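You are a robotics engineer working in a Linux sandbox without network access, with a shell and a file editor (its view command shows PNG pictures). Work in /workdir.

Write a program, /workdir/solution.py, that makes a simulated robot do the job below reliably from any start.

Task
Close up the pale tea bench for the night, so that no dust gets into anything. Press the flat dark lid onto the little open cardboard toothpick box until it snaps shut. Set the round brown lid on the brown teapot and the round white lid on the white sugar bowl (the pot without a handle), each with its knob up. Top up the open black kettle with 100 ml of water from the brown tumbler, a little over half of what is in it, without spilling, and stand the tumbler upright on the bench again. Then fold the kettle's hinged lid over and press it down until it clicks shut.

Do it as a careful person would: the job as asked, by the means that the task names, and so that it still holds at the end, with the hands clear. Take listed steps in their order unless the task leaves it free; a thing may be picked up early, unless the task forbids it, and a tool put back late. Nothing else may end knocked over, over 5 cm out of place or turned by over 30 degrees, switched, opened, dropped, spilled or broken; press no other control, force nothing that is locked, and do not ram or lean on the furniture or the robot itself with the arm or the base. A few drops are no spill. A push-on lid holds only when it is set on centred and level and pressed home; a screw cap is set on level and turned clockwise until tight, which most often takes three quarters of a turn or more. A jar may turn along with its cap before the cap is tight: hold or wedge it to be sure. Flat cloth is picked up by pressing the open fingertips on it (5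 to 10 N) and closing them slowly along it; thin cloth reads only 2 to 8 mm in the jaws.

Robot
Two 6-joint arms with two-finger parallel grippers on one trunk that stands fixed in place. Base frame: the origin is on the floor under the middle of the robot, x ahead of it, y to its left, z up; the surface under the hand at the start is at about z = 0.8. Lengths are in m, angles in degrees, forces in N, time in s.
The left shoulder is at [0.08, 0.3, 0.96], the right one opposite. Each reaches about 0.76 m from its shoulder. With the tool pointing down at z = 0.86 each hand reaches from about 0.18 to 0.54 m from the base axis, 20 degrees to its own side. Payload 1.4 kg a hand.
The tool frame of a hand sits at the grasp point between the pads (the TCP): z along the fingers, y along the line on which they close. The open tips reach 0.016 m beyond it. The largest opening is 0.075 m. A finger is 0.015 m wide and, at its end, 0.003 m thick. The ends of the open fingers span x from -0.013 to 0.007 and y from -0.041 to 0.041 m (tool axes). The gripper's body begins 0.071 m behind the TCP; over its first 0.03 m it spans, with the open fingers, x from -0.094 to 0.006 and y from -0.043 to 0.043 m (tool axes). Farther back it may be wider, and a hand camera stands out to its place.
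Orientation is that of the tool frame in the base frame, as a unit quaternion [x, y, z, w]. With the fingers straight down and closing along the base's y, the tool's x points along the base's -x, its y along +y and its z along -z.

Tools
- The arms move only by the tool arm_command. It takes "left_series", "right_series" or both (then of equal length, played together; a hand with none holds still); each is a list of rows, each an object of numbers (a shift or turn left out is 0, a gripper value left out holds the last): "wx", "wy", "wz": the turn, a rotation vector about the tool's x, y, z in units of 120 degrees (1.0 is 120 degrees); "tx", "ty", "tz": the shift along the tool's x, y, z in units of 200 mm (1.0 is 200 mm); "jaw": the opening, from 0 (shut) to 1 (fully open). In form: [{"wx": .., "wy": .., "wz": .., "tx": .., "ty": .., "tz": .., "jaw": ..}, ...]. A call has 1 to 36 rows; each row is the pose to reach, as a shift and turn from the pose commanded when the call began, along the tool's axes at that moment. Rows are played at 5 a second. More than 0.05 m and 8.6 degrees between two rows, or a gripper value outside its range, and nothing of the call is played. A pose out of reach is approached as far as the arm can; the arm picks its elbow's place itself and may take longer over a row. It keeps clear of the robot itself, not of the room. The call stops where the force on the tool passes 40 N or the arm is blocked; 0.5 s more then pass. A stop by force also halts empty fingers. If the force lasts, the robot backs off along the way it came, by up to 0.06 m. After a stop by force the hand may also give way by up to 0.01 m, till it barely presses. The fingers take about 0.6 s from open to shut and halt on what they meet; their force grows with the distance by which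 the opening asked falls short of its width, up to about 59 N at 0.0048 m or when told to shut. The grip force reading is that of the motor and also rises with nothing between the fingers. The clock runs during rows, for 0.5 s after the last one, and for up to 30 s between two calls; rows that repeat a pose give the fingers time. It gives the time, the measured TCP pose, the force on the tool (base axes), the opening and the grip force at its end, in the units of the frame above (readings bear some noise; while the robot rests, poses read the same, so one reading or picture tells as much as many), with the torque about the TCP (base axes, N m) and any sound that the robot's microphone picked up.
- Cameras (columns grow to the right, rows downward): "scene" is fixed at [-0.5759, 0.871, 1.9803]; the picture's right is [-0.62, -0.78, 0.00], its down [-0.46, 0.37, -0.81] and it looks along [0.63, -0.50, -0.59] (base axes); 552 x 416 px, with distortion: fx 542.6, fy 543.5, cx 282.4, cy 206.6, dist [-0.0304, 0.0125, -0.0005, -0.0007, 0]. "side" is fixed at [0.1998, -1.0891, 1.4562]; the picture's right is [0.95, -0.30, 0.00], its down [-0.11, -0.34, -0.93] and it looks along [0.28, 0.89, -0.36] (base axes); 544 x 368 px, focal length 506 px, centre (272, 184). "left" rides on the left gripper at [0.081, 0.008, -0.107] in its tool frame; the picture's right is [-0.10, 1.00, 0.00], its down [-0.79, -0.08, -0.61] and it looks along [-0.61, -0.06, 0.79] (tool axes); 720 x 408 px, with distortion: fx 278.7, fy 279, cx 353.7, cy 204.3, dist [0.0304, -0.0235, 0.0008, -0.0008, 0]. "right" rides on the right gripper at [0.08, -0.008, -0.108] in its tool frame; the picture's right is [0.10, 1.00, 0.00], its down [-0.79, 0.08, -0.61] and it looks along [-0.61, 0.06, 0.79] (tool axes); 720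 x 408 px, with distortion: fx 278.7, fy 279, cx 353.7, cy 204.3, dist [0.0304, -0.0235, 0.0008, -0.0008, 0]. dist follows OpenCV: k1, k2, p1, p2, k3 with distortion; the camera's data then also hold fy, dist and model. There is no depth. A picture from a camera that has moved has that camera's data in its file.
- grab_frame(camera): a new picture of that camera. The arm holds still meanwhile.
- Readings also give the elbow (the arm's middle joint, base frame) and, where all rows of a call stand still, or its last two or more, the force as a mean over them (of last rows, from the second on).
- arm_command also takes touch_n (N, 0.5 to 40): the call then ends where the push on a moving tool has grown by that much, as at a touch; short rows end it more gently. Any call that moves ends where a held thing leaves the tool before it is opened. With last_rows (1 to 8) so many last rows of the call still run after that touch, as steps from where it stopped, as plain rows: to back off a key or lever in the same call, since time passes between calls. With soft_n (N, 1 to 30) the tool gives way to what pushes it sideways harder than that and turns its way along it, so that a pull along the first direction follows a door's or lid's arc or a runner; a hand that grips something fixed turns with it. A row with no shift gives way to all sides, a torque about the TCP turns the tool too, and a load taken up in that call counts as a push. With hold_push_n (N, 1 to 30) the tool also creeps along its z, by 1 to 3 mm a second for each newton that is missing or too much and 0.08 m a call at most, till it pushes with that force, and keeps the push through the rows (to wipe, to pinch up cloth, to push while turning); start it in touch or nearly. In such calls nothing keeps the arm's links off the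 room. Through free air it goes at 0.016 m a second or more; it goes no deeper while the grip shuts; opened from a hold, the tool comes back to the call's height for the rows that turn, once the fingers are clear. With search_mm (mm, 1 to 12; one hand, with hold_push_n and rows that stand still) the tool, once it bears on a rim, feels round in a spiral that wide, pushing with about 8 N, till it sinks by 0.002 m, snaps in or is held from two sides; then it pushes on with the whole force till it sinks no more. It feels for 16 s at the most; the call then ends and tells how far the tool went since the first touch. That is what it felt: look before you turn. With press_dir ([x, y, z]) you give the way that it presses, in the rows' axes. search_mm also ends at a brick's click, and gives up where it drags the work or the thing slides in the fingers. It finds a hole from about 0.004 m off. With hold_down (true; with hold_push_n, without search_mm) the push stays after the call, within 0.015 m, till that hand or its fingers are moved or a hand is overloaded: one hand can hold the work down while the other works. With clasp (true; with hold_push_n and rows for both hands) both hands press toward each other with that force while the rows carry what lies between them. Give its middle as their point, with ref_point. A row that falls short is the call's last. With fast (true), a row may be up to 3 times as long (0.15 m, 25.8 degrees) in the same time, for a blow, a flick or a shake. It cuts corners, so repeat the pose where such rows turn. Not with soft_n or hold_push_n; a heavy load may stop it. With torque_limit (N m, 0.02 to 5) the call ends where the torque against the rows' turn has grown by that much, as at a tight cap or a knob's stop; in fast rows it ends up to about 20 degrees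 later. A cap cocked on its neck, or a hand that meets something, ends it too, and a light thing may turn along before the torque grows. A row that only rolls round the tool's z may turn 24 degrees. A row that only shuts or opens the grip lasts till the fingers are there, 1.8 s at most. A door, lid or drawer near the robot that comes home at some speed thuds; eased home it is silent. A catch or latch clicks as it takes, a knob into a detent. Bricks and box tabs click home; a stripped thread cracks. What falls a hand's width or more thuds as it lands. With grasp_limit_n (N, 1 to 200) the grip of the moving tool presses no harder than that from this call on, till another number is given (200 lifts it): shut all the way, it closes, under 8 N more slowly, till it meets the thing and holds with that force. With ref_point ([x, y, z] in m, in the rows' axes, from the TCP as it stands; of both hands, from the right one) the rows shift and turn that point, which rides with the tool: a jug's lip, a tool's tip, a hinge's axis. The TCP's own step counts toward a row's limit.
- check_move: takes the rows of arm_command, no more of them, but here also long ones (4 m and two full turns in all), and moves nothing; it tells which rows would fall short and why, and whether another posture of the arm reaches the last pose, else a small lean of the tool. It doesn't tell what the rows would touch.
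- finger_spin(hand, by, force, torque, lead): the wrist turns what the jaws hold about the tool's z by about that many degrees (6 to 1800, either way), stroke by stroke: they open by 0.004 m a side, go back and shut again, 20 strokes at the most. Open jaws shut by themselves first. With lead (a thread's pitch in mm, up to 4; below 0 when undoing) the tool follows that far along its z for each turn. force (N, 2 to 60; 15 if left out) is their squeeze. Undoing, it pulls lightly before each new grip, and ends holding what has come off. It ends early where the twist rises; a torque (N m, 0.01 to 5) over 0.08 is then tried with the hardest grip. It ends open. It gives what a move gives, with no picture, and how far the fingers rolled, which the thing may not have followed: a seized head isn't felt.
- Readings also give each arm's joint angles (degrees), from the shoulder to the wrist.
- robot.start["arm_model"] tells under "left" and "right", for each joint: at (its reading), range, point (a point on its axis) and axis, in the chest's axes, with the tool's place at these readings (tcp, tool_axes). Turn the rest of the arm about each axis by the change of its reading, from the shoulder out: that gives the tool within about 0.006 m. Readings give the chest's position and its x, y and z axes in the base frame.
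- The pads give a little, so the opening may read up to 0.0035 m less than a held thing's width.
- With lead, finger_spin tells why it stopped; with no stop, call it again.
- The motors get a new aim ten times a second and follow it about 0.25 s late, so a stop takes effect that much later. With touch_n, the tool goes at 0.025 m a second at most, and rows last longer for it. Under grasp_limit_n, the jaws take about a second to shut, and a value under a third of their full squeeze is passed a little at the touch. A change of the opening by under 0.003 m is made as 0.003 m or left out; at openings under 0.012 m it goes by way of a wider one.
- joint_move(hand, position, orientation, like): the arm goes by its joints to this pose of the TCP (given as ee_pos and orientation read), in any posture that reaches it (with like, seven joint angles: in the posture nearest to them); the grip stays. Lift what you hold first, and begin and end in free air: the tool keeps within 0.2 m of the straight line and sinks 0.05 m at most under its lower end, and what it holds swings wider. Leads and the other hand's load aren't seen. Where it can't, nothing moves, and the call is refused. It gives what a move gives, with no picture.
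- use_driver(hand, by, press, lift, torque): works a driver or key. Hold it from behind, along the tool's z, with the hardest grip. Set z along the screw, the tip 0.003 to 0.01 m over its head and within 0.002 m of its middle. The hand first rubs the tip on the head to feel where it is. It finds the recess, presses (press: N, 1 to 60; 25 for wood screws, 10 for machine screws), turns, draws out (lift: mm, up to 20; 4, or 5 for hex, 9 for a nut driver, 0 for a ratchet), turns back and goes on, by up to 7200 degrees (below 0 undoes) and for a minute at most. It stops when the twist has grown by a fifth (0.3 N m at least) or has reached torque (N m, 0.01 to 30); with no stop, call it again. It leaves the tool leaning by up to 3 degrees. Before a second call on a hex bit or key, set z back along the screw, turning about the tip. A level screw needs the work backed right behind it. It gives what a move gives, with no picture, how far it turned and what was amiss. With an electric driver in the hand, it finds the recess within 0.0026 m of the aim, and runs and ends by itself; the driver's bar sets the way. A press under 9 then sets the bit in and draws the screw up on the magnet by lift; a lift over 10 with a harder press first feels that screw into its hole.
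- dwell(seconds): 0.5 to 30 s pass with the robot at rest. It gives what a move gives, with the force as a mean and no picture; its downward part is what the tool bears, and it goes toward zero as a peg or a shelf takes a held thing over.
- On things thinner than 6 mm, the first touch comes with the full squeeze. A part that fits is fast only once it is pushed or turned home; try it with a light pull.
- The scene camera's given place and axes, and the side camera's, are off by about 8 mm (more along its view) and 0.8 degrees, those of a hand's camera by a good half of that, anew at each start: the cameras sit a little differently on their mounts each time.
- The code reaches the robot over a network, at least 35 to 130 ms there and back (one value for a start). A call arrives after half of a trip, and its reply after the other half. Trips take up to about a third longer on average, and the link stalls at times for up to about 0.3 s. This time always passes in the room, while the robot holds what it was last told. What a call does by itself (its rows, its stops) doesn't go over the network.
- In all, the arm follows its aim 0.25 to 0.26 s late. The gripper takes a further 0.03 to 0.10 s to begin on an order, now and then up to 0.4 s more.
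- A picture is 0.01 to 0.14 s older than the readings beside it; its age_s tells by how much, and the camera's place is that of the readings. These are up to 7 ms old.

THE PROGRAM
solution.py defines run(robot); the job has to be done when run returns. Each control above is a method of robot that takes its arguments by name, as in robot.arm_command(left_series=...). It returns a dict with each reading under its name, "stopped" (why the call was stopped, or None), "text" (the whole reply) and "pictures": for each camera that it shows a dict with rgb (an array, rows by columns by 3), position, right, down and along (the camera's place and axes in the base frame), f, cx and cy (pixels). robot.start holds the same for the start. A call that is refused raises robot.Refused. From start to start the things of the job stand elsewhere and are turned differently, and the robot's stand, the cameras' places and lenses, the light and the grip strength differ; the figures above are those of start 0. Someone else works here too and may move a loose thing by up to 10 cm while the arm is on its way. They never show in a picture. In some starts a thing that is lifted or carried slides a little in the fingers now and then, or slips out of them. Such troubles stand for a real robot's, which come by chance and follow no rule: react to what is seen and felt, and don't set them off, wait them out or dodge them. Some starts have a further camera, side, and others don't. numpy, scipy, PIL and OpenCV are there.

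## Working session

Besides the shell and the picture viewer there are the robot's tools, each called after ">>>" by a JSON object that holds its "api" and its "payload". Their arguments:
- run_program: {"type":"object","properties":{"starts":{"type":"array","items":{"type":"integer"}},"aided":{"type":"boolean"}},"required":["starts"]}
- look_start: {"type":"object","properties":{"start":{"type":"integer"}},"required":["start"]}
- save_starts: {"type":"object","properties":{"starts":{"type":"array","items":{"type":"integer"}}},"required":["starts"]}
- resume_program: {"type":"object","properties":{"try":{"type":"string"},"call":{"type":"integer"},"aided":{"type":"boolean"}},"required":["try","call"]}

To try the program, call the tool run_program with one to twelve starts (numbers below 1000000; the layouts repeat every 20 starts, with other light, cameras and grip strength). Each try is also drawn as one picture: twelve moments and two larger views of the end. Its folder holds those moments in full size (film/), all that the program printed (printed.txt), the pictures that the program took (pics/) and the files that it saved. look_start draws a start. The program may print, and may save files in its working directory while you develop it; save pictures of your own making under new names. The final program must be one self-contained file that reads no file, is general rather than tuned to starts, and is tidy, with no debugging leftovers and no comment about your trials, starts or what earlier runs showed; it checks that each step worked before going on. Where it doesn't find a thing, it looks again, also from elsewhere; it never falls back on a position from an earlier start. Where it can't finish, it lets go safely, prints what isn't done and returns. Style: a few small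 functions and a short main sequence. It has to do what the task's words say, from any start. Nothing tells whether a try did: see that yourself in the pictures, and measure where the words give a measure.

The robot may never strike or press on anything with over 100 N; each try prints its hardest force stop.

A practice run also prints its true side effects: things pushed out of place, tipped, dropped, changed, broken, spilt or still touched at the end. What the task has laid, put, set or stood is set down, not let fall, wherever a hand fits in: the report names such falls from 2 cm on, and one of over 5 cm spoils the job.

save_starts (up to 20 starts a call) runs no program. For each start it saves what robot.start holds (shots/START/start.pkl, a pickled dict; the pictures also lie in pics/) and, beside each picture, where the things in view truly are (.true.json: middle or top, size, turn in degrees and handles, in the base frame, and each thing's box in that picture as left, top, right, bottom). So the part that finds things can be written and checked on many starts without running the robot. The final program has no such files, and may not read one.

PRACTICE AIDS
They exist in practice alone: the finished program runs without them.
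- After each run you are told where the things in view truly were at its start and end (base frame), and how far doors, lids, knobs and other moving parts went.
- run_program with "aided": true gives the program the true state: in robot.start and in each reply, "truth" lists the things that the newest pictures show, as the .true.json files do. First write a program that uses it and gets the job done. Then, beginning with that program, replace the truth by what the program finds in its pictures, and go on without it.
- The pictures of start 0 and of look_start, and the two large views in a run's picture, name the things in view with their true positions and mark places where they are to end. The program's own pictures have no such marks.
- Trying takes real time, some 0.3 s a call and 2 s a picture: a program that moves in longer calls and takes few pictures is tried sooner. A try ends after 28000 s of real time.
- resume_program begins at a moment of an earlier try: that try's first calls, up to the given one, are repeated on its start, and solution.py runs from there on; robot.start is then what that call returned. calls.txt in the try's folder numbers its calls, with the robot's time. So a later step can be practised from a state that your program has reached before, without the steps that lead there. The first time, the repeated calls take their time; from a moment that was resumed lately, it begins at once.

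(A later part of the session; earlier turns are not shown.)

>>> {"api": "run_program", "payload": {"starts": [7,8,9,10,11,12,13,14], "aided": true}}

```text
start 7: the program ran to its end; ended at 379 s after 231 calls; force stops 0; side effects: none; picture: runs/031_start7/film.png
truly, at the start (base frame, m): empty toothpick box middle [0.355, 0.043, 0.81], turned -153.0 degrees; teapot lid middle [0.35, -0.208, 0.816], turned 177.0 degrees; brown teapot middle [0.536, -0.255, 0.847], turned -38.0 degrees; sugar bowl lid middle [0.341, -0.078, 0.818], turned 84.0 degrees; sugar bowl middle [0.53, -0.07, 0.832], turned 90.0 degrees; smoked tumbler middle [0.53, 0.28, 0.865], turned 90.0 degrees; kettle middle [0.59, 0.087, 0.914], turned -90.0 degrees; kettle lid middle [0.591, 0.065, 1.072], turned to 82.0 degrees (shut 0.0, open 82.0); white guest towel middle [0.424, 0.34, 0.812], its own corners [[0.478, 0.278, 0.803], [0.481, 0.283, 0.809], [0.503, 0.297, 0.807], [0.479, 0.276, 0.819]], 29% lying open; toothpick box lid middle [0.38, 0.18, 0.804], turned 90.0 degrees; blue teacup middle [0.45, -0.55, 0.836], turned -140.0 degrees; kettle switch middle [0.493, 0.063, 0.838], turned to 0.0 degrees (shut 0.0, open 14.0); kettle base middle [0.59, 0.118, 0.811], turned -90.0 degrees; towel warmer switch middle [0.538, 0.54, 0.834], turned to -7.0 degrees (shut -7.0, open 7.0); tea tray middle [0.49, -0.64, 0.825], turned 90.0 degrees; tea strainer middle [0.76, -0.4, 0.824], turned 98.0 degrees
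truly, at the end (base frame, m): empty toothpick box middle [0.359, 0.052, 0.81], turned -153.0 degrees; teapot lid middle [0.54, -0.256, 0.903], turned 87.0 degrees; brown teapot middle [0.536, -0.255, 0.847], turned -38.0 degrees; sugar bowl lid middle [0.531, -0.07, 0.876], turned 39.0 degrees; sugar bowl middle [0.53, -0.07, 0.832], turned 90.0 degrees; smoked tumbler middle [0.534, 0.28, 0.865], turned 90.0 degrees; kettle middle [0.59, 0.086, 0.914], turned -90.0 degrees; tea bench top [0.53, -0.15, 0.8], turned 90.0 degrees; kettle lid middle [0.591, 0.114, 1.015], turned to -0.0 degrees (shut 0.0, open 82.0); white guest towel middle [0.424, 0.34, 0.812], its own corners [[0.478, 0.278, 0.803], [0.481, 0.283, 0.809], [0.503, 0.297, 0.807], [0.479, 0.276, 0.819]], 29% lying open; toothpick box lid middle [0.359, 0.052, 0.817], turned 27.0 degrees; blue teacup middle [0.45, -0.55, 0.836], turned -140.0 degrees; kettle switch middle [0.494, 0.062, 0.838], turned to 0.0 degrees (shut 0.0, open 14.0); towel warmer switch middle [0.538, 0.54, 0.834], turned to -7.0 degrees (shut -7.0, open 7.0); kettle base middle [0.59, 0.118, 0.811], turned -90.0 degrees
truly, parts that move: kettle lid turns from 0 (shut) to 82 (open) degrees: 82 at the start, -0 to 82 on the way, -0 at the end; kettle switch turns from 0 (shut) to 14 (open) degrees: 0 at the start, 0 to 0 on the way, 0 at the end; towel warmer switch turns from -7 (shut) to 7 (open) degrees: -7 at the start, -7 to -7 on the way, -7 at the end; dial turns from 0 (shut) to 355 (open) degrees: 0 at the start, 0 to 0 on the way, 0 at the end; teapot cupboard left door turns from 0 (shut) to 95 (open) degrees: 0 at the start, 0 to 0 on the way, 0 at the end
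Poured 98 ml into the kettle.
The tea bench is closed up.

start 8: the program ran to its end; ended at 641 s after 389 calls; force stops 0; side effects: none; picture: runs/031_start8/film.png
truly, at the start (base frame, m): empty toothpick box middle [0.366, 0.134, 0.81], turned 55.0 degrees; teapot lid middle [0.439, -0.142, 0.816], turned 4.0 degrees; brown teapot middle [0.417, -0.281, 0.847], turned 163.0 degrees; sugar bowl lid middle [0.376, 0.024, 0.818], turned 70.0 degrees; sugar bowl middle [0.617, -0.053, 0.832], turned 69.0 degrees; smoked tumbler middle [0.48, 0.33, 0.865], turned 90.0 degrees; kettle middle [0.54, 0.137, 0.914], turned -90.0 degrees; tea bench top [0.48, -0.1, 0.8], turned 90.0 degrees; kettle lid middle [0.541, 0.115, 1.072], turned to 82.0 degrees (shut 0.0, open 82.0); toothpick box lid middle [0.33, 0.23, 0.804], turned 90.0 degrees; white guest towel middle [0.374, 0.39, 0.812], its own corners [[0.428, 0.328, 0.803], [0.431, 0.333, 0.809], [0.453, 0.347, 0.807], [0.429, 0.326, 0.819]], 29% lying open; blue teacup middle [0.4, -0.5, 0.836], turned -140.0 degrees; kettle switch middle [0.443, 0.113, 0.838], turned to 0.0 degrees (shut 0.0, open 14.0); kettle base middle [0.54, 0.168, 0.811], turned -90.0 degrees; tea tray middle [0.44, -0.59, 0.825], turned 90.0 degrees; towel warmer switch middle [0.488, 0.59, 0.834], turned to -7.0 degrees (shut -7.0, open 7.0)
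truly, at the end (base frame, m): empty toothpick box middle [0.365, 0.126, 0.81], turned 55.0 degrees; teapot lid middle [0.439, -0.142, 0.816], turned 4.0 degrees; brown teapot middle [0.417, -0.281, 0.847], turned 163.0 degrees; sugar bowl lid middle [0.618, -0.053, 0.876], turned 55.0 degrees; sugar bowl middle [0.617, -0.053, 0.832], turned 69.0 degrees; smoked tumbler middle [0.497, 0.335, 0.865], turned 84.0 degrees; kettle middle [0.54, 0.137, 0.914], turned -90.0 degrees; tea bench top [0.48, -0.1, 0.8], turned 90.0 degrees; kettle lid middle [0.541, 0.165, 1.015], turned to -0.0 degrees (shut 0.0, open 82.0); white guest towel middle [0.374, 0.39, 0.812], its own corners [[0.428, 0.328, 0.803], [0.431, 0.333, 0.809], [0.453, 0.347, 0.807], [0.429, 0.326, 0.819]], 29% lying open; toothpick box lid middle [0.365, 0.126, 0.817], turned 55.0 degrees; blue teacup middle [0.4, -0.5, 0.836], turned -140.0 degrees; kettle switch middle [0.444, 0.113, 0.838], turned to 0.0 degrees (shut 0.0, open 14.0); kettle base middle [0.54, 0.168, 0.811], turned -90.0 degrees; tea tray middle [0.44, -0.59, 0.825], turned 90.0 degrees; teaspoon middle [0.51, -0.6, 0.816], turned 95.0 degrees
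truly, parts that move: kettle lid turns from 0 (shut) to 82 (open) degrees: 82 at the start, -0 to 82 on the way, -0 at the end; kettle switch turns from 0 (shut) to 14 (open) degrees: 0 at the start, 0 to 0 on the way, 0 at the end; towel warmer switch turns from -7 (shut) to 7 (open) degrees: -7 at the start, -7 to -7 on the way, -7 at the end; dial turns from 0 (shut) to 355 (open) degrees: 0 at the start, 0 to 0 on the way, 0 at the end
Trouble: the right arm finds no clear way
Trouble: the right arm finds no clear way
Trouble: the right arm finds no clear way
Trouble: the right arm finds no clear way
Trouble: the sugar lid isn't where it was
Poured 111 ml into the kettle.
Not done: set the lid on the teapot

start 9: the program ran to its end; ended at 457 s after 270 calls; force stops 0; side effects: none; picture: runs/031_start9/film.png
truly, at the start (base frame, m): empty toothpick box middle [0.384, 0.052, 0.81], turned -66.0 degrees; teapot lid middle [0.418, -0.354, 0.816], turned 138.0 degrees; brown teapot middle [0.61, -0.285, 0.847], turned -14.0 degrees; sugar bowl lid middle [0.431, -0.068, 0.818], turned 84.0 degrees; sugar bowl middle [0.579, -0.141, 0.832], turned 6.0 degrees; smoked tumbler middle [0.58, 0.23, 0.865], turned 90.0 degrees; kettle middle [0.64, 0.037, 0.914], turned -90.0 degrees; tea bench top [0.58, -0.2, 0.8], turned 90.0 degrees; kettle lid middle [0.641, 0.015, 1.072], turned to 82.0 degrees (shut 0.0, open 82.0); white guest towel middle [0.474, 0.29, 0.812], its own corners [[0.528, 0.228, 0.803], [0.531, 0.233, 0.809], [0.553, 0.247, 0.807], [0.529, 0.226, 0.819]], 29% lying open; toothpick box lid middle [0.43, 0.13, 0.804], turned 90.0 degrees; towel warmer switch middle [0.588, 0.49, 0.834], turned to -7.0 degrees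 (shut -7.0, open 7.0); blue teacup middle [0.5, -0.6, 0.836], turned -140.0 degrees; kettle switch middle [0.543, 0.013, 0.838], turned to 0.0 degrees (shut 0.0, open 14.0); kettle base middle [0.64, 0.068, 0.811], turned -90.0 degrees; towel chest top drawer middle [0.565, 0.56, 0.646], slid to 0.0 (shut 0.0, open 0.37)
truly, at the end (base frame, m): empty toothpick box middle [0.383, 0.044, 0.81], turned -65.0 degrees; teapot lid middle [0.613, -0.287, 0.903], turned 93.0 degrees; brown teapot middle [0.61, -0.286, 0.847], turned -13.0 degrees; sugar bowl lid middle [0.58, -0.141, 0.876], turned 38.0 degrees; sugar bowl middle [0.579, -0.141, 0.832], turned 6.0 degrees; smoked tumbler middle [0.587, 0.223, 0.865], turned 92.0 degrees; kettle middle [0.64, 0.037, 0.914], turned -90.0 degrees; tea bench top [0.58, -0.2, 0.8], turned 90.0 degrees; kettle lid middle [0.641, 0.065, 1.015], turned to -0.0 degrees (shut 0.0, open 82.0); white guest towel middle [0.474, 0.29, 0.812], its own corners [[0.528, 0.228, 0.803], [0.531, 0.233, 0.809], [0.553, 0.247, 0.807], [0.529, 0.226, 0.819]], 29% lying open; toothpick box lid middle [0.383, 0.044, 0.817], turned 114.0 degrees; towel warmer switch middle [0.588, 0.49, 0.834], turned to -7.0 degrees (shut -7.0, open 7.0); blue teacup middle [0.5, -0.6, 0.836], turned -140.0 degrees; kettle switch middle [0.544, 0.013, 0.838], turned to 0.0 degrees (shut 0.0, open 14.0)
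truly, parts that move: kettle lid turns from 0 (shut) to 82 (open) degrees: 82 at the start, -0 to 82 on the way, -0 at the end; towel warmer switch turns from -7 (shut) to 7 (open) degrees: -7 at the start, -7 to -7 on the way, -7 at the end; kettle switch turns from 0 (shut) to 14 (open) degrees: 0 at the start, 0 to 0 on the way, 0 at the end; towel chest top drawer slides from 0 (shut) to 370 (open) mm: 0 at the start, 0 to 0 on the way, 0 at the end; towel warmer door turns from 0 (shut) to 110 (open) degrees: 0 at the start, 0 to 0 on the way, 0 at the end; teapot cupboard left door turns from 0 (shut) to 95 (open) degrees: 0 at the start, 0 to 0 on the way, 0 at the end; dial turns from 0 (shut) to 355 (open) degrees: 0 at the start, 0 to 0 on the way, 0 at the end
Poured 93 ml into the kettle.
The tea bench is closed up.

start 10: the program ran to its end; ended at 381 s after 228 calls; force stops 0; side effects: none; picture: runs/031_start10/film.png
truly, at the start (base frame, m): empty toothpick box middle [0.519, 0.035, 0.81], turned 163.0 degrees; teapot lid middle [0.462, -0.27, 0.816], turned -160.0 degrees; brown teapot middle [0.65, -0.346, 0.847], turned -168.0 degrees; sugar bowl lid middle [0.471, -0.097, 0.818], turned -84.0 degrees; sugar bowl middle [0.63, -0.12, 0.832], turned 90.0 degrees; smoked tumbler middle [0.63, 0.23, 0.865], turned 90.0 degrees; kettle middle [0.69, 0.037, 0.914], turned -90.0 degrees; tea bench top [0.63, -0.2, 0.8], turned 90.0 degrees; kettle lid middle [0.691, 0.015, 1.072], turned to 82.0 degrees (shut 0.0, open 82.0); white guest towel middle [0.524, 0.29, 0.812], its own corners [[0.578, 0.228, 0.803], [0.581, 0.233, 0.809], [0.603, 0.247, 0.807], [0.579, 0.226, 0.819]], 29% lying open; toothpick box lid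 middle [0.48, 0.13, 0.804], turned 90.0 degrees; blue teacup middle [0.55, -0.6, 0.836], turned -140.0 degrees; kettle switch middle [0.593, 0.013, 0.838], turned to 0.0 degrees (shut 0.0, open 14.0); kettle base middle [0.69, 0.068, 0.811], turned -90.0 degrees; towel chest top drawer middle [0.615, 0.56, 0.646], slid to 0.0 (shut 0.0, open 0.37); towel warmer door middle [0.637, 0.639, 0.999], turned to 0.0 degrees (shut 0.0, open 110.0)
truly, at the end (base frame, m): empty toothpick box middle [0.527, 0.028, 0.81], turned 163.0 degrees; teapot lid middle [0.649, -0.348, 0.903], turned 156.0 degrees; brown teapot middle [0.65, -0.346, 0.847], turned -168.0 degrees; sugar bowl lid middle [0.631, -0.12, 0.876], turned -115.0 degrees; sugar bowl middle [0.63, -0.12, 0.832], turned 89.0 degrees; smoked tumbler middle [0.633, 0.229, 0.865], turned 90.0 degrees; kettle middle [0.69, 0.037, 0.914], turned -90.0 degrees; tea bench top [0.63, -0.2, 0.8], turned 90.0 degrees; kettle lid middle [0.69, 0.065, 1.015], turned to -0.0 degrees (shut 0.0, open 82.0); white guest towel middle [0.524, 0.29, 0.812], its own corners [[0.578, 0.228, 0.803], [0.581, 0.233, 0.809], [0.603, 0.247, 0.807], [0.579, 0.226, 0.819]], 29% lying open; toothpick box lid middle [0.527, 0.028, 0.817], turned 163.0 degrees
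truly, parts that move: kettle lid turns from 0 (shut) to 82 (open) degrees: 82 at the start, -0 to 82 on the way, -0 at the end; kettle switch turns from 0 (shut) to 14 (open) degrees: 0 at the start, 0 to 0 on the way, 0 at the end; towel chest top drawer slides from 0 (shut) to 370 (open) mm: 0 at the start, 0 to 0 on the way, 0 at the end; towel warmer door turns from 0 (shut) to 110 (open) degrees: 0 at the start, 0 to 0 on the way, 0 at the end; towel warmer switch turns from -7 (shut) to 7 (open) degrees: -7 at the start, -7 to -7 on the way, -7 at the end; teapot cupboard left door turns from 0 (shut) to 95 (open) degrees: 0 at the start, 0 to 0 on the way, 0 at the end; dial turns from 0 (shut) to 355 (open) degrees: 0 at the start, 0 to 0 on the way, 0 at the end
Poured 98 ml into the kettle.
The tea bench is closed up.

start 11: the program ran to its end; ended at 714 s after 438 calls; force stops 1, the hardest at 40 N; side effects: pick box was pushed out of place; picture: runs/031_start11/film.png
truly, at the start (base frame, m): empty toothpick box middle [0.394, 0.008, 0.81], turned 34.0 degrees; teapot lid middle [0.472, -0.279, 0.816], turned -177.0 degrees; brown teapot middle [0.602, -0.318, 0.847], turned -84.0 degrees; sugar bowl lid middle [0.417, -0.103, 0.818], turned 153.0 degrees; sugar bowl middle [0.542, -0.137, 0.832], turned -1.0 degrees; smoked tumbler middle [0.53, 0.23, 0.865], turned 90.0 degrees; kettle middle [0.59, 0.037, 0.914], turned -90.0 degrees; tea bench top [0.53, -0.2, 0.8], turned 90.0 degrees; kettle lid middle [0.591, 0.015, 1.072], turned to 82.0 degrees (shut 0.0, open 82.0); white guest towel middle [0.424, 0.29, 0.812], its own corners [[0.478, 0.228, 0.803], [0.481, 0.233, 0.809], [0.503, 0.247, 0.807], [0.479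, 0.226, 0.819]], 29% lying open; toothpick box lid middle [0.38, 0.13, 0.804], turned 90.0 degrees; towel warmer switch middle [0.538, 0.49, 0.834], turned to -7.0 degrees (shut -7.0, open 7.0); blue teacup middle [0.45, -0.6, 0.836], turned -140.0 degrees; kettle switch middle [0.493, 0.013, 0.838], turned to 0.0 degrees (shut 0.0, open 14.0); kettle base middle [0.59, 0.068, 0.811], turned -90.0 degrees; towel chest top drawer middle [0.515, 0.56, 0.646], slid to 0.0 (shut 0.0, open 0.37)
truly, at the end (base frame, m): empty toothpick box middle [0.369, 0.127, 0.81], turned 87.0 degrees; teapot lid middle [0.604, -0.321, 0.903], turned -140.0 degrees; brown teapot middle [0.602, -0.318, 0.847], turned -84.0 degrees; sugar bowl lid middle [0.543, -0.138, 0.876], turned 138.0 degrees; sugar bowl middle [0.542, -0.137, 0.832], turned 0.0 degrees; smoked tumbler middle [0.53, 0.229, 0.865], turned 91.0 degrees; kettle middle [0.59, 0.037, 0.914], turned -90.0 degrees; tea bench top [0.53, -0.2, 0.8], turned 90.0 degrees; kettle lid middle [0.591, 0.065, 1.015], turned to -0.0 degrees (shut 0.0, open 82.0); white guest towel middle [0.424, 0.29, 0.812], its own corners [[0.478, 0.228, 0.803], [0.481, 0.233, 0.809], [0.503, 0.247, 0.807], [0.479, 0.226, 0.819]], 29% lying open; toothpick box lid middle [0.371, 0.135, 0.82], turned 88.0 degrees; towel warmer switch middle [0.538, 0.49, 0.834], turned to -7.0 degrees (shut -7.0, open 7.0); blue teacup middle [0.45, -0.6, 0.836], turned -140.0 degrees; kettle switch middle [0.494, 0.012, 0.838], turned to 0.0 degrees (shut 0.0, open 14.0); towel warmer door middle [0.537, 0.639, 0.999], turned to 0.0 degrees (shut 0.0, open 110.0)
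truly, parts that move: kettle lid turns from 0 (shut) to 82 (open) degrees: 82 at the start, -0 to 82 on the way, -0 at the end; towel warmer switch turns from -7 (shut) to 7 (open) degrees: -7 at the start, -7 to -7 on the way, -7 at the end; kettle switch turns from 0 (shut) to 14 (open) degrees: 0 at the start, 0 to 0 on the way, 0 at the end; towel chest top drawer slides from 0 (shut) to 370 (open) mm: 0 at the start, 0 to 0 on the way, 0 at the end; dial turns from 0 (shut) to 355 (open) degrees: 0 at the start, 0 to 0 on the way, 0 at the end; towel warmer door turns from 0 (shut) to 110 (open) degrees: 0 at the start, 0 to 0 on the way, 0 at the end; teapot cupboard left door turns from 0 (shut) to 95 (open) degrees: 0 at the start, 0 to 0 on the way, 0 at the end
Trouble: the left arm was stopped: stopped in row 3 (left hand): the force on the tool passed its limit at 40 N (the readings are from after the stop); the commanded pose is now the measured one
Trouble: can't find the box lid or the box
Trouble: can't find the box lid or the box
Trouble: can't find the box lid or the box
Poured 107 ml into the kettle.
Not done: shut the toothpick box

start 12: the program ran to its end; ended at 900 s after 546 calls; force stops 0; side effects: sugar bowl lid was not pressed home; picture: runs/031_start12/film.png
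truly, at the start (base frame, m): empty toothpick box middle [0.287, 0.19, 0.81], turned -155.0 degrees; teapot lid middle [0.32, -0.063, 0.816], turned 103.0 degrees; brown teapot middle [0.465, -0.219, 0.847], turned -7.0 degrees; sugar bowl lid middle [0.345, 0.086, 0.818], turned -155.0 degrees; sugar bowl middle [0.48, 0.03, 0.832], turned 90.0 degrees; smoked tumbler middle [0.48, 0.38, 0.865], turned 90.0 degrees; kettle middle [0.54, 0.187, 0.914], turned -90.0 degrees; tea bench top [0.48, -0.05, 0.8], turned 90.0 degrees; kettle lid middle [0.541, 0.165, 1.072], turned to 82.0 degrees (shut 0.0, open 82.0); toothpick box lid middle [0.33, 0.28, 0.804], turned 90.0 degrees; blue teacup middle [0.4, -0.45, 0.836], turned -140.0 degrees; white guest towel middle [0.374, 0.44, 0.812], its own corners [[0.428, 0.378, 0.803], [0.431, 0.383, 0.809], [0.453, 0.397, 0.807], [0.429, 0.376, 0.819]], 29% lying open; kettle switch middle [0.443, 0.163, 0.838], turned to 0.0 degrees (shut 0.0, open 14.0); tea tray middle [0.44, -0.54, 0.825], turned 90.0 degrees; kettle base middle [0.54, 0.218, 0.811], turned -90.0 degrees; teaspoon middle [0.51, -0.55, 0.816], turned 95.0 degrees
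truly, at the end (base frame, m): empty toothpick box middle [0.287, 0.19, 0.81], turned -155.0 degrees; teapot lid middle [0.621, -0.071, 0.817], turned 142.0 degrees; brown teapot middle [0.507, -0.151, 0.847], turned -10.0 degrees; sugar bowl lid middle [0.299, -0.23, 0.818], turned 153.0 degrees; sugar bowl middle [0.48, 0.03, 0.832], turned 90.0 degrees; smoked tumbler middle [0.488, 0.381, 0.865], turned 92.0 degrees; kettle middle [0.539, 0.187, 0.914], turned -90.0 degrees; tea bench top [0.48, -0.05, 0.8], turned 90.0 degrees; kettle lid middle [0.54, 0.215, 1.015], turned to -0.0 degrees (shut 0.0, open 82.0); toothpick box lid middle [0.33, 0.28, 0.804], turned 90.0 degrees; white guest towel middle [0.374, 0.44, 0.812], its own corners [[0.428, 0.378, 0.803], [0.431, 0.383, 0.809], [0.453, 0.397, 0.807], [0.429, 0.376, 0.819]], 29% lying open; blue teacup middle [0.4, -0.45, 0.836], turned -140.0 degrees; kettle switch middle [0.443, 0.163, 0.838], turned to 0.0 degrees (shut 0.0, open 14.0); kettle base middle [0.54, 0.218, 0.811], turned -90.0 degrees; tea tray middle [0.44, -0.54, 0.825], turned 90.0 degrees; teaspoon middle [0.51, -0.55, 0.816], turned 95.0 degrees
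truly, parts that move: kettle lid turns from 0 (shut) to 82 (open) degrees: 82 at the start, -0 to 82 on the way, -0 at the end; kettle switch turns from 0 (shut) to 14 (open) degrees: 0 at the start, 0 to 0 on the way, 0 at the end; dial turns from 0 (shut) to 355 (open) degrees: 0 at the start, 0 to 0 on the way, 0 at the end; towel warmer switch turns from -7 (shut) to 7 (open) degrees: -7 at the start, -7 to -7 on the way, -7 at the end; teapot cupboard left door turns from 0 (shut) to 95 (open) degrees: 0 at the start, 0 to 0 on the way, 0 at the end
Trouble: no way is within reach and clear of the other things
Trouble: no way is within reach and clear of the other things
Trouble: no way is within reach and clear of the other things
Trouble: no way is within reach and clear of the other things
Trouble: the right arm was stopped: stopped in row 4 (right hand): the held thing left the tool; the commanded pose is now the measured one
Trouble: can't find the teapot lid
Trouble: can't find the teapot lid
Trouble: can't find the teapot lid
Trouble: the right arm was stopped: stopped in row 3 (right hand): the held thing left the tool; the commanded pose is now the measured one
Trouble: can't see how the sugar lid sits in the fingers
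Trouble: can't see how the sugar lid sits in the fingers
Trouble: the sugar lid has slipped out
Poured 101 ml into the kettle.
Not done: shut the toothpick box; set the lid on the teapot; set the lid on the sugar bowl

start 13: the program ran to its end; ended at 880 s after 503 calls; force stops 0; side effects: none; picture: runs/031_start13/film.png
truly, at the start (base frame, m): empty toothpick box middle [0.388, 0.148, 0.81], turned -158.0 degrees; teapot lid middle [0.429, -0.244, 0.816], turned 164.0 degrees; brown teapot middle [0.667, -0.193, 0.847], turned 83.0 degrees; sugar bowl lid middle [0.467, 0.044, 0.818], turned -150.0 degrees; sugar bowl middle [0.58, -0.02, 0.832], turned 90.0 degrees; smoked tumbler middle [0.58, 0.33, 0.865], turned 90.0 degrees; kettle middle [0.64, 0.137, 0.914], turned -90.0 degrees; tea bench top [0.58, -0.1, 0.8], turned 90.0 degrees; kettle lid middle [0.641, 0.115, 1.072], turned to 82.0 degrees (shut 0.0, open 82.0); toothpick box lid middle [0.43, 0.23, 0.804], turned 90.0 degrees; white guest towel middle [0.474, 0.39, 0.812], its own corners [[0.528, 0.328, 0.803], [0.531, 0.333, 0.809], [0.553, 0.347, 0.807], [0.529, 0.326, 0.819]], 29% lying open; blue teacup middle [0.5, -0.5, 0.836], turned -140.0 degrees; kettle switch middle [0.543, 0.113, 0.838], turned to 0.0 degrees (shut 0.0, open 14.0); kettle base middle [0.64, 0.168, 0.811], turned -90.0 degrees; tea tray middle [0.54, -0.59, 0.825], turned 90.0 degrees; towel warmer switch middle [0.588, 0.59, 0.834], turned to -7.0 degrees (shut -7.0, open 7.0)
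truly, at the end (base frame, m): empty toothpick box middle [0.384, 0.141, 0.81], turned -158.0 degrees; teapot lid middle [0.669, -0.19, 0.903], turned -103.0 degrees; brown teapot middle [0.667, -0.193, 0.847], turned 83.0 degrees; sugar bowl lid middle [0.583, -0.021, 0.881], turned -166.0 degrees; sugar bowl middle [0.58, -0.02, 0.832], turned 90.0 degrees; smoked tumbler middle [0.583, 0.33, 0.865], turned 85.0 degrees; kettle middle [0.639, 0.137, 0.914], turned -90.0 degrees; tea bench top [0.58, -0.1, 0.8], turned 90.0 degrees; kettle lid middle [0.639, 0.165, 1.015], turned to -0.0 degrees (shut 0.0, open 82.0); toothpick box lid middle [0.384, 0.141, 0.817], turned -158.0 degrees; white guest towel middle [0.474, 0.39, 0.812], its own corners [[0.528, 0.328, 0.803], [0.531, 0.333, 0.809], [0.553, 0.347, 0.807], [0.529, 0.326, 0.819]], 29% lying open; blue teacup middle [0.5, -0.5, 0.836], turned -140.0 degrees; kettle switch middle [0.542, 0.113, 0.838], turned to 0.0 degrees (shut 0.0, open 14.0)
truly, parts that move: kettle lid turns from 0 (shut) to 82 (open) degrees: 82 at the start, -0 to 82 on the way, -0 at the end; kettle switch turns from 0 (shut) to 14 (open) degrees: 0 at the start, 0 to 0 on the way, 0 at the end; towel warmer switch turns from -7 (shut) to 7 (open) degrees: -7 at the start, -7 to -7 on the way, -7 at the end; teapot cupboard left door turns from 0 (shut) to 95 (open) degrees: 0 at the start, 0 to 0 on the way, 0 at the end; dial turns from 0 (shut) to 355 (open) degrees: 0 at the start, 0 to 0 on the way, 0 at the end
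Trouble: the teapot lid isn't where it was
Trouble: can't get a clear look at the teapot
Trouble: can't get a clear look at the sugar bowl
Trouble: a pose is out of the left arm's reach
Poured 96 ml into the kettle.
The tea bench is closed up.

start 14: the program ran to its end; ended at 364 s after 209 calls; force stops 0; side effects: none; picture: runs/031_start14/film.png
truly, at the start (base frame, m): empty toothpick box middle [0.444, 0.067, 0.81], turned -107.0 degrees; teapot lid middle [0.386, -0.322, 0.816], turned 145.0 degrees; brown teapot middle [0.577, -0.328, 0.847], turned 67.0 degrees; sugar bowl lid middle [0.356, -0.17, 0.818], turned -55.0 degrees; sugar bowl middle [0.44, -0.054, 0.832], turned -3.0 degrees; smoked tumbler middle [0.53, 0.23, 0.865], turned 90.0 degrees; kettle middle [0.59, 0.037, 0.914], turned -90.0 degrees; tea bench top [0.53, -0.2, 0.8], turned 90.0 degrees; kettle lid middle [0.591, 0.015, 1.072], turned to 82.0 degrees (shut 0.0, open 82.0); white guest towel middle [0.424, 0.29, 0.812], its own corners [[0.478, 0.228, 0.803], [0.481, 0.233, 0.809], [0.503, 0.247, 0.807], [0.479, 0.226, 0.819]], 29% lying open; toothpick box lid middle [0.38, 0.13, 0.804], turned 90.0 degrees; towel warmer switch middle [0.538, 0.49, 0.834], turned to -7.0 degrees (shut -7.0, open 7.0); blue teacup middle [0.45, -0.6, 0.836], turned -140.0 degrees; kettle switch middle [0.493, 0.013, 0.838], turned to 0.0 degrees (shut 0.0, open 14.0); kettle base middle [0.59, 0.068, 0.811], turned -90.0 degrees; towel chest top drawer middle [0.515, 0.56, 0.646], slid to 0.0 (shut 0.0, open 0.37)
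truly, at the end (base frame, m): empty toothpick box middle [0.447, 0.056, 0.81], turned -107.0 degrees; teapot lid middle [0.579, -0.326, 0.903], turned -154.0 degrees; brown teapot middle [0.577, -0.328, 0.847], turned 67.0 degrees; sugar bowl lid middle [0.441, -0.055, 0.876], turned -40.0 degrees; sugar bowl middle [0.44, -0.054, 0.832], turned -3.0 degrees; smoked tumbler middle [0.535, 0.229, 0.865], turned 93.0 degrees; kettle middle [0.59, 0.036, 0.914], turned -90.0 degrees; tea bench top [0.53, -0.2, 0.8], turned 90.0 degrees; kettle lid middle [0.59, 0.064, 1.015], turned to -0.0 degrees (shut 0.0, open 82.0); white guest towel middle [0.424, 0.29, 0.812], its own corners [[0.478, 0.228, 0.803], [0.481, 0.233, 0.809], [0.503, 0.247, 0.807], [0.479, 0.226, 0.819]], 29% lying open; toothpick box lid middle [0.447, 0.056, 0.817], turned 73.0 degrees; towel warmer switch middle [0.538, 0.49, 0.834], turned to -7.0 degrees (shut -7.0, open 7.0); blue teacup middle [0.45, -0.6, 0.836], turned -140.0 degrees; kettle switch middle [0.493, 0.012, 0.838], turned to 0.0 degrees (shut 0.0, open 14.0); towel warmer door middle [0.537, 0.639, 0.999], turned to 0.0 degrees (shut 0.0, open 110.0)
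truly, parts that move: kettle lid turns from 0 (shut) to 82 (open) degrees: 82 at the start, 0 to 82 on the way, -0 at the end; towel warmer switch turns from -7 (shut) to 7 (open) degrees: -7 at the start, -7 to -7 on the way, -7 at the end; kettle switch turns from 0 (shut) to 14 (open) degrees: 0 at the start, 0 to 0 on the way, 0 at the end; towel chest top drawer slides from 0 (shut) to 370 (open) mm: 0 at the start, 0 to 0 on the way, 0 at the end; towel warmer door turns from 0 (shut) to 110 (open) degrees: 0 at the start, 0 to 0 on the way, 0 at the end; dial turns from 0 (shut) to 355 (open) degrees: 0 at the start, 0 to 0 on the way, 0 at the end; teapot cupboard left door turns from 0 (shut) to 95 (open) degrees: 0 at the start, 0 to 0 on the way, 0 at the end
Poured 100 ml into the kettle.
The tea bench is closed up.
```

```bash
cd /workdir/runs; for s in 8 11 12 13; do echo "== $s"; grep -v "survey$" 031_start$s/notes.txt | cut -c1-150; done
```

```text
== 8
39 t60 p11 confirm box lid True [329.8 230. ]
42 t62 p12 confirm box lid True [329.9 230.1]
44 t66 p12 close_on left box lid w36.7 lean15 [ 0.4  0.2 -1.2 -0.1 -0.1 -0.1]
49 t73 p13 confirm box True [367.  134.2]
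51 t74 p14 check_hold True [ 0.2  0.5  0.1  0.  -0.   0. ]
59 t88 p14 hook_on 2.3 [-2.1  1.5  1.7]
63 t92 p14 press True heard: snap
66 t97 p14 let_go
71 t120 p15 confirm teapot lid True [ 440.9 -141.8]
74 t123 p16 confirm teapot lid True [ 440.9 -142.1]
76 t126 p16 close_on right teapot lid w14.6 lean0 [-1.8  0.3 -2.6  0.   0.5 -0. ]
83 t134 p17 check_hold True [ 0.2  1.6  0.  -0.6  0.1  0. ]
92 t142 p17 lower -0.6 [ 0.5  0.4 -0.6  0.1 -0.2 -0.1] [-1.6 -0.8  5.5]
95 t147 p17 let_go
104 t172 p19 confirm teapot lid True [ 441.1 -141.1]
107 t174 p20 confirm teapot lid True [ 441.1 -141.5]
109 t178 p20 close_on right teapot lid w14.7 lean0 [-0.5 -1.1 -1.4 -0.3  0.2  0.1]
116 t186 p21 check_hold True [ 0.1  0.   0.  -0.   0.1  0. ]
125 t194 p21 lower -0.8 [ 0.2 -0.3 -0.8 -0.2 -0.  -0.1] [4.2 3.3 6.4]
128 t198 p21 let_go
135 t220 p23 confirm teapot lid True [ 441.1 -141.8]
138 t222 p24 confirm teapot lid True [ 441.4 -141.9]
140 t226 p24 close_on right teapot lid w14.7 lean0 [-0.2 -0.3 -1.3 -0.3  0.3  0.3]
147 t234 p25 check_hold True [ 0.1 -0.  -0.  -0.   0.1  0. ]
159 t245 p25 lower -1.3 [-0.2 -0.9 -1.3 -0.1 -0.3 -0.2] [3.  2.9 7.1]
162 t250 p25 let_go
169 t271 p27 confirm teapot lid True [ 440.6 -142.2]
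172 t274 p28 confirm teapot lid True [ 440.4 -142.3]
174 t278 p28 close_on right teapot lid w14.5 lean0 [-0.6  0.9 -0.1  0.4  0.1 -0. ]
181 t286 p29 check_hold True [ 0.1  0.5  0.  -0.2  0.   0. ]
190 t294 p29 lower -0.9 [-0.6 -0.3 -0.9  0.1 -0.   0. ] [-4.4 -1.4  4.4]
193 t298 p29 let_go
200 t320 p31 confirm sugar lid True [376.7  25. ]
203 t322 p32 confirm sugar lid False [376.7  24.9]
210 t344 p33 confirm sugar lid True [376.9  25.6]
213 t346 p34 confirm sugar lid True [376.2  24.9]
215 t350 p34 close_on right sugar lid w18.8 lean41 [ 2.8  3.1  2.8  0.8 -0.4 -0.5]
223 t361 p35 confirm sugar bowl True [618.7 -51.9]
225 t363 p36 check_hold True [-0.4  0.8 -0.1 -0.6  0.3  0.5]
237 t374 p36 lower -0.3 [ 3.   0.  -0.3  0.5 -0.6 -0.3] [1.8 1.  3.9]
240 t378 p36 let_go
245 t392 p37 measure_water 177.2
250 t403 p38 confirm tumbler True [479.5 329.6]
253 t406 p39 confirm tumbler True [479.1 329.5]
256 t411 p39 close_on left tumbler w64.9 lean70 [ 0.8  0.1 -1.2 -0.1 -0.1 -0.2]
265 t430 p41 check_hold True [-0.  -0.3  0.1  0.1 -0.  -0.1]
270 t436 p42 check_hold True [-0.  -0.2  0.   0.  -0.  -0.1]
275 t441 p43 check_hold True [-0.  -0.2 -0.   0.   0.  -0.1]
285 t461 p43 pour 50 74.0
288 t465 p44 check_hold True [-0.  -0.   0.1  0.  -0.  -0. ]
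299 t475 p44 lower -0.5 [ 4.  -0.5 -0.4 -0.1 -1.  -0.1] [-0.2 -0.5  4.1]
302 t480 p44 let_go
308 t491 p46 measure_water 87.8
312 t500 p47 confirm tumbler True [482.8 330. ]
315 t502 p48 confirm tumbler True [483.7 330.5]
317 t506 p48 close_on left tumbler w64.2 lean70 [ 1.6 -1.   0.2  0.1  0.2 -0.4]
326 t526 p50 check_hold True [-0.  -0.2  0.   0.  -0.  -0.1]
331 t532 p51 check_hold False [0. 0. 0. 0. 0. 0.]
336 t537 p52 check_hold False [0. 0. 0. 0. 0. 0.]
346 t557 p52 pour 50 74.7
349 t562 p53 check_hold False [0. 0. 0. 0. 0. 0.]
361 t572 p53 lower 30.0 [ 0.6  0.5 30.1  0.1 -0.3 -0.1] [-1.2 -0.5  8.7]
364 t577 p53 let_go
370 t588 p55 measure_water 65.9
382 t616 p56 close_on right kettle w23.0 lean103 [-0.4 -0.1  1.4  0.2 -0.   0.1]
385 t629 p56 press True heard: snapheard: click
388 t634 p56 let_go
== 11
30 t52 p7 confirm box lid True [382.1 128. ]
33 t55 p8 confirm box lid True [381.9 128.2]
35 t58 p8 close_on left box lid w61.9 lean15 [ 1.   1.2 -2.   0.2  0.  -0. ]
40 t65 p9 confirm box True [393.    6.4]
42 t67 p10 check_hold True [-1.5  0.5 -2.1 -0.4 12.5  0.8]
50 t80 p10 hook_on 9.3 [ 3.3 -3.5  2.2]
60 t91 p10 press False 
74 t108 p11 press TROUBLE the left arm was stopped: stopped in row 3 (left hand): the force on the tool passed its limit at 40 N (the readings are fro
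79 t117 p12 check_hold True [-2.1 -0.5 -2.5  1.8 10.2 -2.6]
89 t126 p12 lower 16.5 [ 1.4  0.3 16.6  0.2 -0.6  0.1] [-3.5  1.3 11.7]
92 t132 p12 let_go
161 t245 p33 survey TROUBLE can't find the box lid or the box
223 t351 p51 survey TROUBLE can't find the box lid or the box
285 t456 p69 survey TROUBLE can't find the box lid or the box
290 t470 p70 confirm teapot lid True [ 467.1 -280. ]
293 t473 p71 confirm teapot lid True [ 467.2 -280.4]
297 t479 p71 close_on right teapot lid w14.9 lean40 [ 0.  -0.7 -0.5  0.  -0.  -0.3]
302 t488 p72 confirm teapot True [ 596.3 -324.2]
304 t489 p73 check_hold True [ 0.2 -0.5  0.2  0.2  0.  -0.1]
313 t498 p73 lower -0.3 [ 2.4 -0.5 -0.2 -0.2 -0.9 -0.1] [-5.5  2.   1.7]
316 t503 p73 let_go
322 t521 p74 confirm sugar lid True [ 415. -105.]
325 t524 p75 confirm sugar lid True [ 414.8 -105.2]
330 t531 p75 close_on right sugar lid w18.9 lean30 [ 2.1  0.2  3.3 -0.  -0.3  0. ]
336 t540 p76 confirm sugar bowl True [ 538.8 -140.2]
338 t541 p77 check_hold True [ 0.3 -0.   0.2 -0.2  0.4  0.1]
349 t551 p77 lower -1.0 [ 1.1  0.5 -1.   0.2 -0.1 -0.4] [-1.2  0.4  3.3]
352 t556 p77 let_go
357 t569 p78 measure_water 180.9
362 t580 p79 confirm tumbler True [532.9 226.8]
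365 t582 p80 confirm tumbler True [532.9 226.6]
367 t586 p80 close_on left tumbler w65.5 lean70 [ 1.2 -0.1 -0.1  0.4  0.  -0.2]
376 t604 p82 check_hold True [-0.   0.3  0.  -0.1 -0.   0.1]
381 t611 p83 check_hold True [ 0.   0.1 -0.  -0.   0.   0.1]
386 t616 p84 check_hold True [ 0.   0.  -0.1 -0.   0.   0. ]
396 t635 p84 pour 50 73.5
399 t640 p85 check_hold True [-0.   0.1  0.1 -0.  -0.   0. ]
411 t650 p85 lower -0.8 [ 4.  -1.1 -0.7 -0.3 -1.   0.1] [-4.4  2.2  1.8]
414 t655 p85 let_go
420 t665 p87 measure_water 74.1
431 t689 p89 close_on right kettle w23.1 lean87 [-0.1  0.6  0.1  0.2  0.3  0. ]
434 t703 p89 press True heard: click
437 t708 p89 let_go
== 12
31 t63 p7 confirm teapot lid True [318.3 -67.3]
34 t66 p8 confirm teapot lid True [317.6 -68.6]
36 t69 p8 close_on right teapot lid w13.4 lean15 [-0.5  1.7  1.   0.6  0.2  0.3]
41 t78 p9 confirm teapot False [ 464.8 -223.3]
55 t102 p12 confirm teapot True [ 506.  -151.8]
57 t104 p13 check_hold False [0. 0. 0. 0. 0. 0.]
60 t108 p14 inspect TROUBLE the right arm was stopped: stopped in row 4 (right hand): the held thing left the tool; the commanded pose is now the meas
127 t215 p33 survey TROUBLE can't find the teapot lid
189 t311 p51 survey TROUBLE can't find the teapot lid
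251 t406 p69 survey TROUBLE can't find the teapot lid
256 t423 p70 confirm sugar lid True [340.4  83.6]
259 t426 p71 confirm sugar lid True [340.5  83.1]
270 t440 p71 close_on right sugar lid w14.9 lean30 [ 0.6  0.9  1.1  0.2 -0.2  0.2]
288 t482 p74 confirm sugar lid True [354.2  89.5]
291 t485 p75 confirm sugar lid True [354.2  89.1]
303 t500 p75 close_on right sugar lid w17.8 lean30 [ 0.9  1.4  2.   0.4  0.  -0.3]
308 t507 p76 confirm sugar bowl True [475.6  26.7]
310 t508 p77 check_hold False [0. 0. 0. 0. 0. 0.]
315 t514 p79 check_hold False [0. 0. 0. 0. 0. 0.]
318 t517 p80 check_hold False [0. 0. 0. 0. 0. 0.]
321 t520 p81 check_hold False [0. 0. 0. 0. 0. 0.]
321 t520 p81 inspect TROUBLE can't see how the sugar lid sits in the fingers
326 t531 p82 check_hold True [-4.8 -4.9  9.4  3.3 -1.4 -0.4]
334 t539 p82 lower -4.1 [ 0.8  1.7 -4.1  0.2 -0.1 -0. ] [0.5 0.4 0.7]
337 t544 p82 let_go
356 t582 p87 confirm sugar lid True [355.3  83.9]
359 t585 p88 confirm sugar lid True [355.4  83.7]
371 t601 p88 close_on right sugar lid w16.6 lean30 [-0.2  1.1  2.1 -0.   0.1  0.2]
377 t608 p89 confirm sugar bowl True [475.8  26.6]
379 t609 p90 check_hold False [0. 0. 0. 0. 0. 0.]
384 t615 p92 check_hold False [0. 0. 0. 0. 0. 0.]
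387 t618 p93 check_hold False [0. 0. 0. 0. 0. 0.]
390 t622 p94 check_hold False [0. 0. 0. 0. 0. 0.]
390 t622 p94 inspect TROUBLE can't see how the sugar lid sits in the fingers
394 t634 p94 check_hold TROUBLE the sugar lid has slipped out
401 t652 p95 measure_water 180.6
406 t662 p96 confirm tumbler True [476.2 377.1]
410 t666 p97 confirm tumbler True [476.3 376.7]
412 t670 p97 close_on left tumbler w64.3 lean70 [ 0.5  0.2 -1.5 -0.1  0.1  0. ]
421 t689 p99 check_hold True [ 0.1  0.1 -0.1 -0.   0.1  0. ]
426 t696 p100 check_hold True [ 0.   0.1 -0.1 -0.   0.   0. ]
431 t700 p101 check_hold True [-0.   0.3  0.  -0.1 -0.   0.1]
441 t720 p101 pour 50 73.5
444 t725 p102 check_hold True [ 0.  -0.1 -0.1  0.   0.  -0. ]
452 t732 p102 lower -4.6 [ 2.3  0.2 -4.5  0.3 -0.2 -0.1] [-0.7  0.6  1. ]
455 t738 p102 let_go
461 t749 p104 measure_water 88.1
465 t758 p105 confirm tumbler True [477.9 375.5]
469 t761 p106 confirm tumbler True [477.9 375.3]
472 t766 p106 close_on left tumbler w64.3 lean70 [ 0.9  0.6  0.3  0.1  0.3 -0. ]
481 t786 p108 check_hold True [ 0.   0.3 -0.1 -0.   0.   0.1]
486 t792 p109 check_hold True [ 0.   0.1 -0.1 -0.   0.   0. ]
491 t797 p110 check_hold True [ 0.   0.1 -0.1 -0.   0.   0. ]
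501 t818 p110 pour 50 74.0
504 t822 p111 check_hold True [ 0.1 -0.1 -0.1  0.   0.  -0. ]
518 t834 p111 lower -0.7 [ 4.3  1.5 -0.5  0.2 -1.3  0.4] [0.2 0.1 2.3]
521 t840 p111 let_go
527 t850 p113 measure_water 79.3
538 t876 p114 close_on left kettle w23.1 lean73 [ 0.   0.6  0.5 -0.1  0.3  0.2]
542 t891 p114 press True heard: click
545 t897 p114 let_go
== 13
33 t56 p8 confirm box lid True [432.7 229.1]
36 t58 p9 confirm box lid True [432.7 229.1]
38 t62 p9 close_on left box lid w37.0 lean15 [-1.7  0.2 -2.3  0.4  0.6  0.1]
43 t72 p10 confirm box True [391.  147.3]
45 t73 p11 check_hold True [-0.5 -1.5 -0.5 -0.1 -0.  -0.1]
53 t87 p11 hook_on 2.8 [-2.4  2.1  0.3]
57 t92 p11 press True heard: snap
60 t96 p11 let_go
67 t118 p12 confirm teapot lid False [ 406.7 -300.7]
75 t140 p13 confirm teapot lid True [ 405.1 -300.2]
78 t142 p14 confirm teapot lid True [ 405.1 -299.8]
80 t146 p14 close_on right teapot lid w14.9 lean47 [ 0.3 -1.   0.1 -0.4 -0.3  0.2]
85 t156 p15 confirm teapot False [ 669.3 -190.6]
97 t179 p18 confirm teapot True [ 670.3 -190.5]
99 t180 p19 check_hold False [0. 0. 0. 0. 0. 0.]
104 t187 p21 check_hold True [-0.2 -0.1  0.1  0.   0.1  0. ]
104 t187 p21 inspect
107 t192 p22 confirm teapot False [ 670.3 -190.5]
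119 t214 p25 confirm teapot False [ 669.9 -190.9]
131 t238 p28 confirm teapot False [ 669.6 -190.8]
143 t261 p31 confirm teapot False [ 669.7 -190.9]
156 t288 p34 check_hold False [0. 0. 0. 0. 0. 0.]
165 t297 p34 lower -2.0 [ 1.8 -0.2 -1.9 -0.7 -0.4  0.4] [-0.2  0.8  7.3]
168 t301 p34 let_go
175 t321 p36 confirm teapot lid True [ 406.4 -300.3]
178 t324 p37 confirm teapot lid True [ 406.2 -300.3]
180 t328 p37 close_on right teapot lid w14.9 lean47 [-0.3 -2.2 -0.4 -0.5 -0.   0.5]
186 t338 p38 confirm teapot True [ 669.8 -190.7]
188 t340 p39 check_hold False [0. 0. 0. 0. 0. 0.]
193 t346 p41 check_hold True [ 0.4 -0.9  0.3  0.3  0.1 -0.2]
193 t346 p41 inspect
197 t352 p42 confirm teapot False [ 669.8 -190.7]
210 t377 p45 confirm teapot False [ 669.7 -190.7]
222 t400 p48 confirm teapot True [ 670.  -190.3]
224 t401 p49 check_hold False [0. 0. 0. 0. 0. 0.]
229 t407 p51 check_hold True [ 0.  -0.2  0.2  0.  -0.   0. ]
229 t407 p51 inspect
232 t412 p52 confirm teapot False [ 670.  -190.3]
245 t437 p55 confirm teapot True [ 670.2 -190.7]
247 t438 p56 check_hold True [ 0.   0.1  0.1 -0.  -0.1  0. ]
259 t449 p56 lower -2.1 [ 0.7  0.  -2.1  0.2 -0.1 -0. ] [ 2.5 -0.2  2.6]
262 t454 p56 let_go
268 t476 p57 confirm sugar lid True [469.9  44. ]
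272 t479 p58 confirm sugar lid True [469.5  43.4]
274 t483 p58 close_on right sugar lid w18.7 lean40 [ 0.8  0.9 -0.4  0.3 -0.2  0. ]
279 t490 p59 confirm sugar bowl True [582.9 -20.9]
281 t491 p60 check_hold False [0. 0. 0. 0. 0. 0.]
286 t497 p62 check_hold True [ 2.3  0.6  5.5 -1.1 -1.5  0.6]
286 t497 p62 inspect
289 t503 p63 confirm sugar bowl False [582.9 -20.8]
301 t526 p66 confirm sugar bowl False [582.5 -21. ]
316 t551 p70 confirm sugar bowl False [582.6 -21.1]
328 t574 p73 confirm sugar bowl False [582.2 -21. ]
341 t598 p76 confirm sugar bowl False [582.1 -21. ]
355 t626 p79 check_hold True [-0.7  0.5  4.1 -0.7 -3.6 -0.2]
364 t634 p79 lower -1.1 [ 3.1  1.8 -1.   0.4 -0.7 -0. ] [-0.8  0.   3.8]
367 t639 p79 let_go
376 t662 p81 confirm sugar lid True [473.4  44.7]
379 t664 p82 confirm sugar lid True [473.2  44. ]
382 t670 p82 close_on right sugar lid w18.7 lean40 [-0.5 -0.  -1.5 -0.   0.  -0.5]
388 t678 p83 confirm sugar bowl True [583.  -20.9]
390 t679 p84 check_hold False [0. 0. 0. 0. 0. 0.]
395 t685 p86 check_hold True [ 0.5  1.   0.1 -0.9  0.5  0.7]
395 t685 p86 inspect
400 t693 p87 confirm sugar bowl True [581.3 -22.8]
402 t694 p88 check_hold False [0. 0. 0. 0. 0. 0.]
413 t704 p88 lower 2.7 [ 5.7  1.6  2.9  0.6 -1.5 -0.3] [-3.3 -0.5  3.1]
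416 t709 p88 let_go
421 t722 p89 measure_water 176.4
425 t732 p90 confirm tumbler True [582.8 328.9]
428 t734 p91 confirm tumbler True [582.9 328.5]
431 t739 p91 close_on left tumbler w65.1 lean70 [ 0.5  1.3  0.1 -0.1  0.   0.3]
440 t758 p93 check_hold True [-0.  0.  0. -0. -0. -0.]
445 t765 p94 check_hold True [-0.  -0.1  0.   0.  -0.  -0. ]
450 t769 p95 check_hold True [-0.  -0.1  0.   0.  -0.  -0. ]
460 t789 p95 pour 50 74.1
463 t794 p96 check_hold True [-0. -0.  0.  0. -0. -0.]
474 t803 p96 lower -0.9 [ 3.5 -0.7 -0.8 -0.2 -0.8  0.1] [ 0.3 -1.2  4. ]
477 t808 p96 let_go
483 t819 p98 measure_water TROUBLE a pose is out of the left arm's reach
488 t834 p99 measure_water 80.1
496 t858 p100 close_on left kettle w23.0 lean89 [ 1.3  0.6 -0.   0.1  0.1  0.4]
499 t871 p100 press True heard: snapheard: click
502 t876 p100 let_go
```

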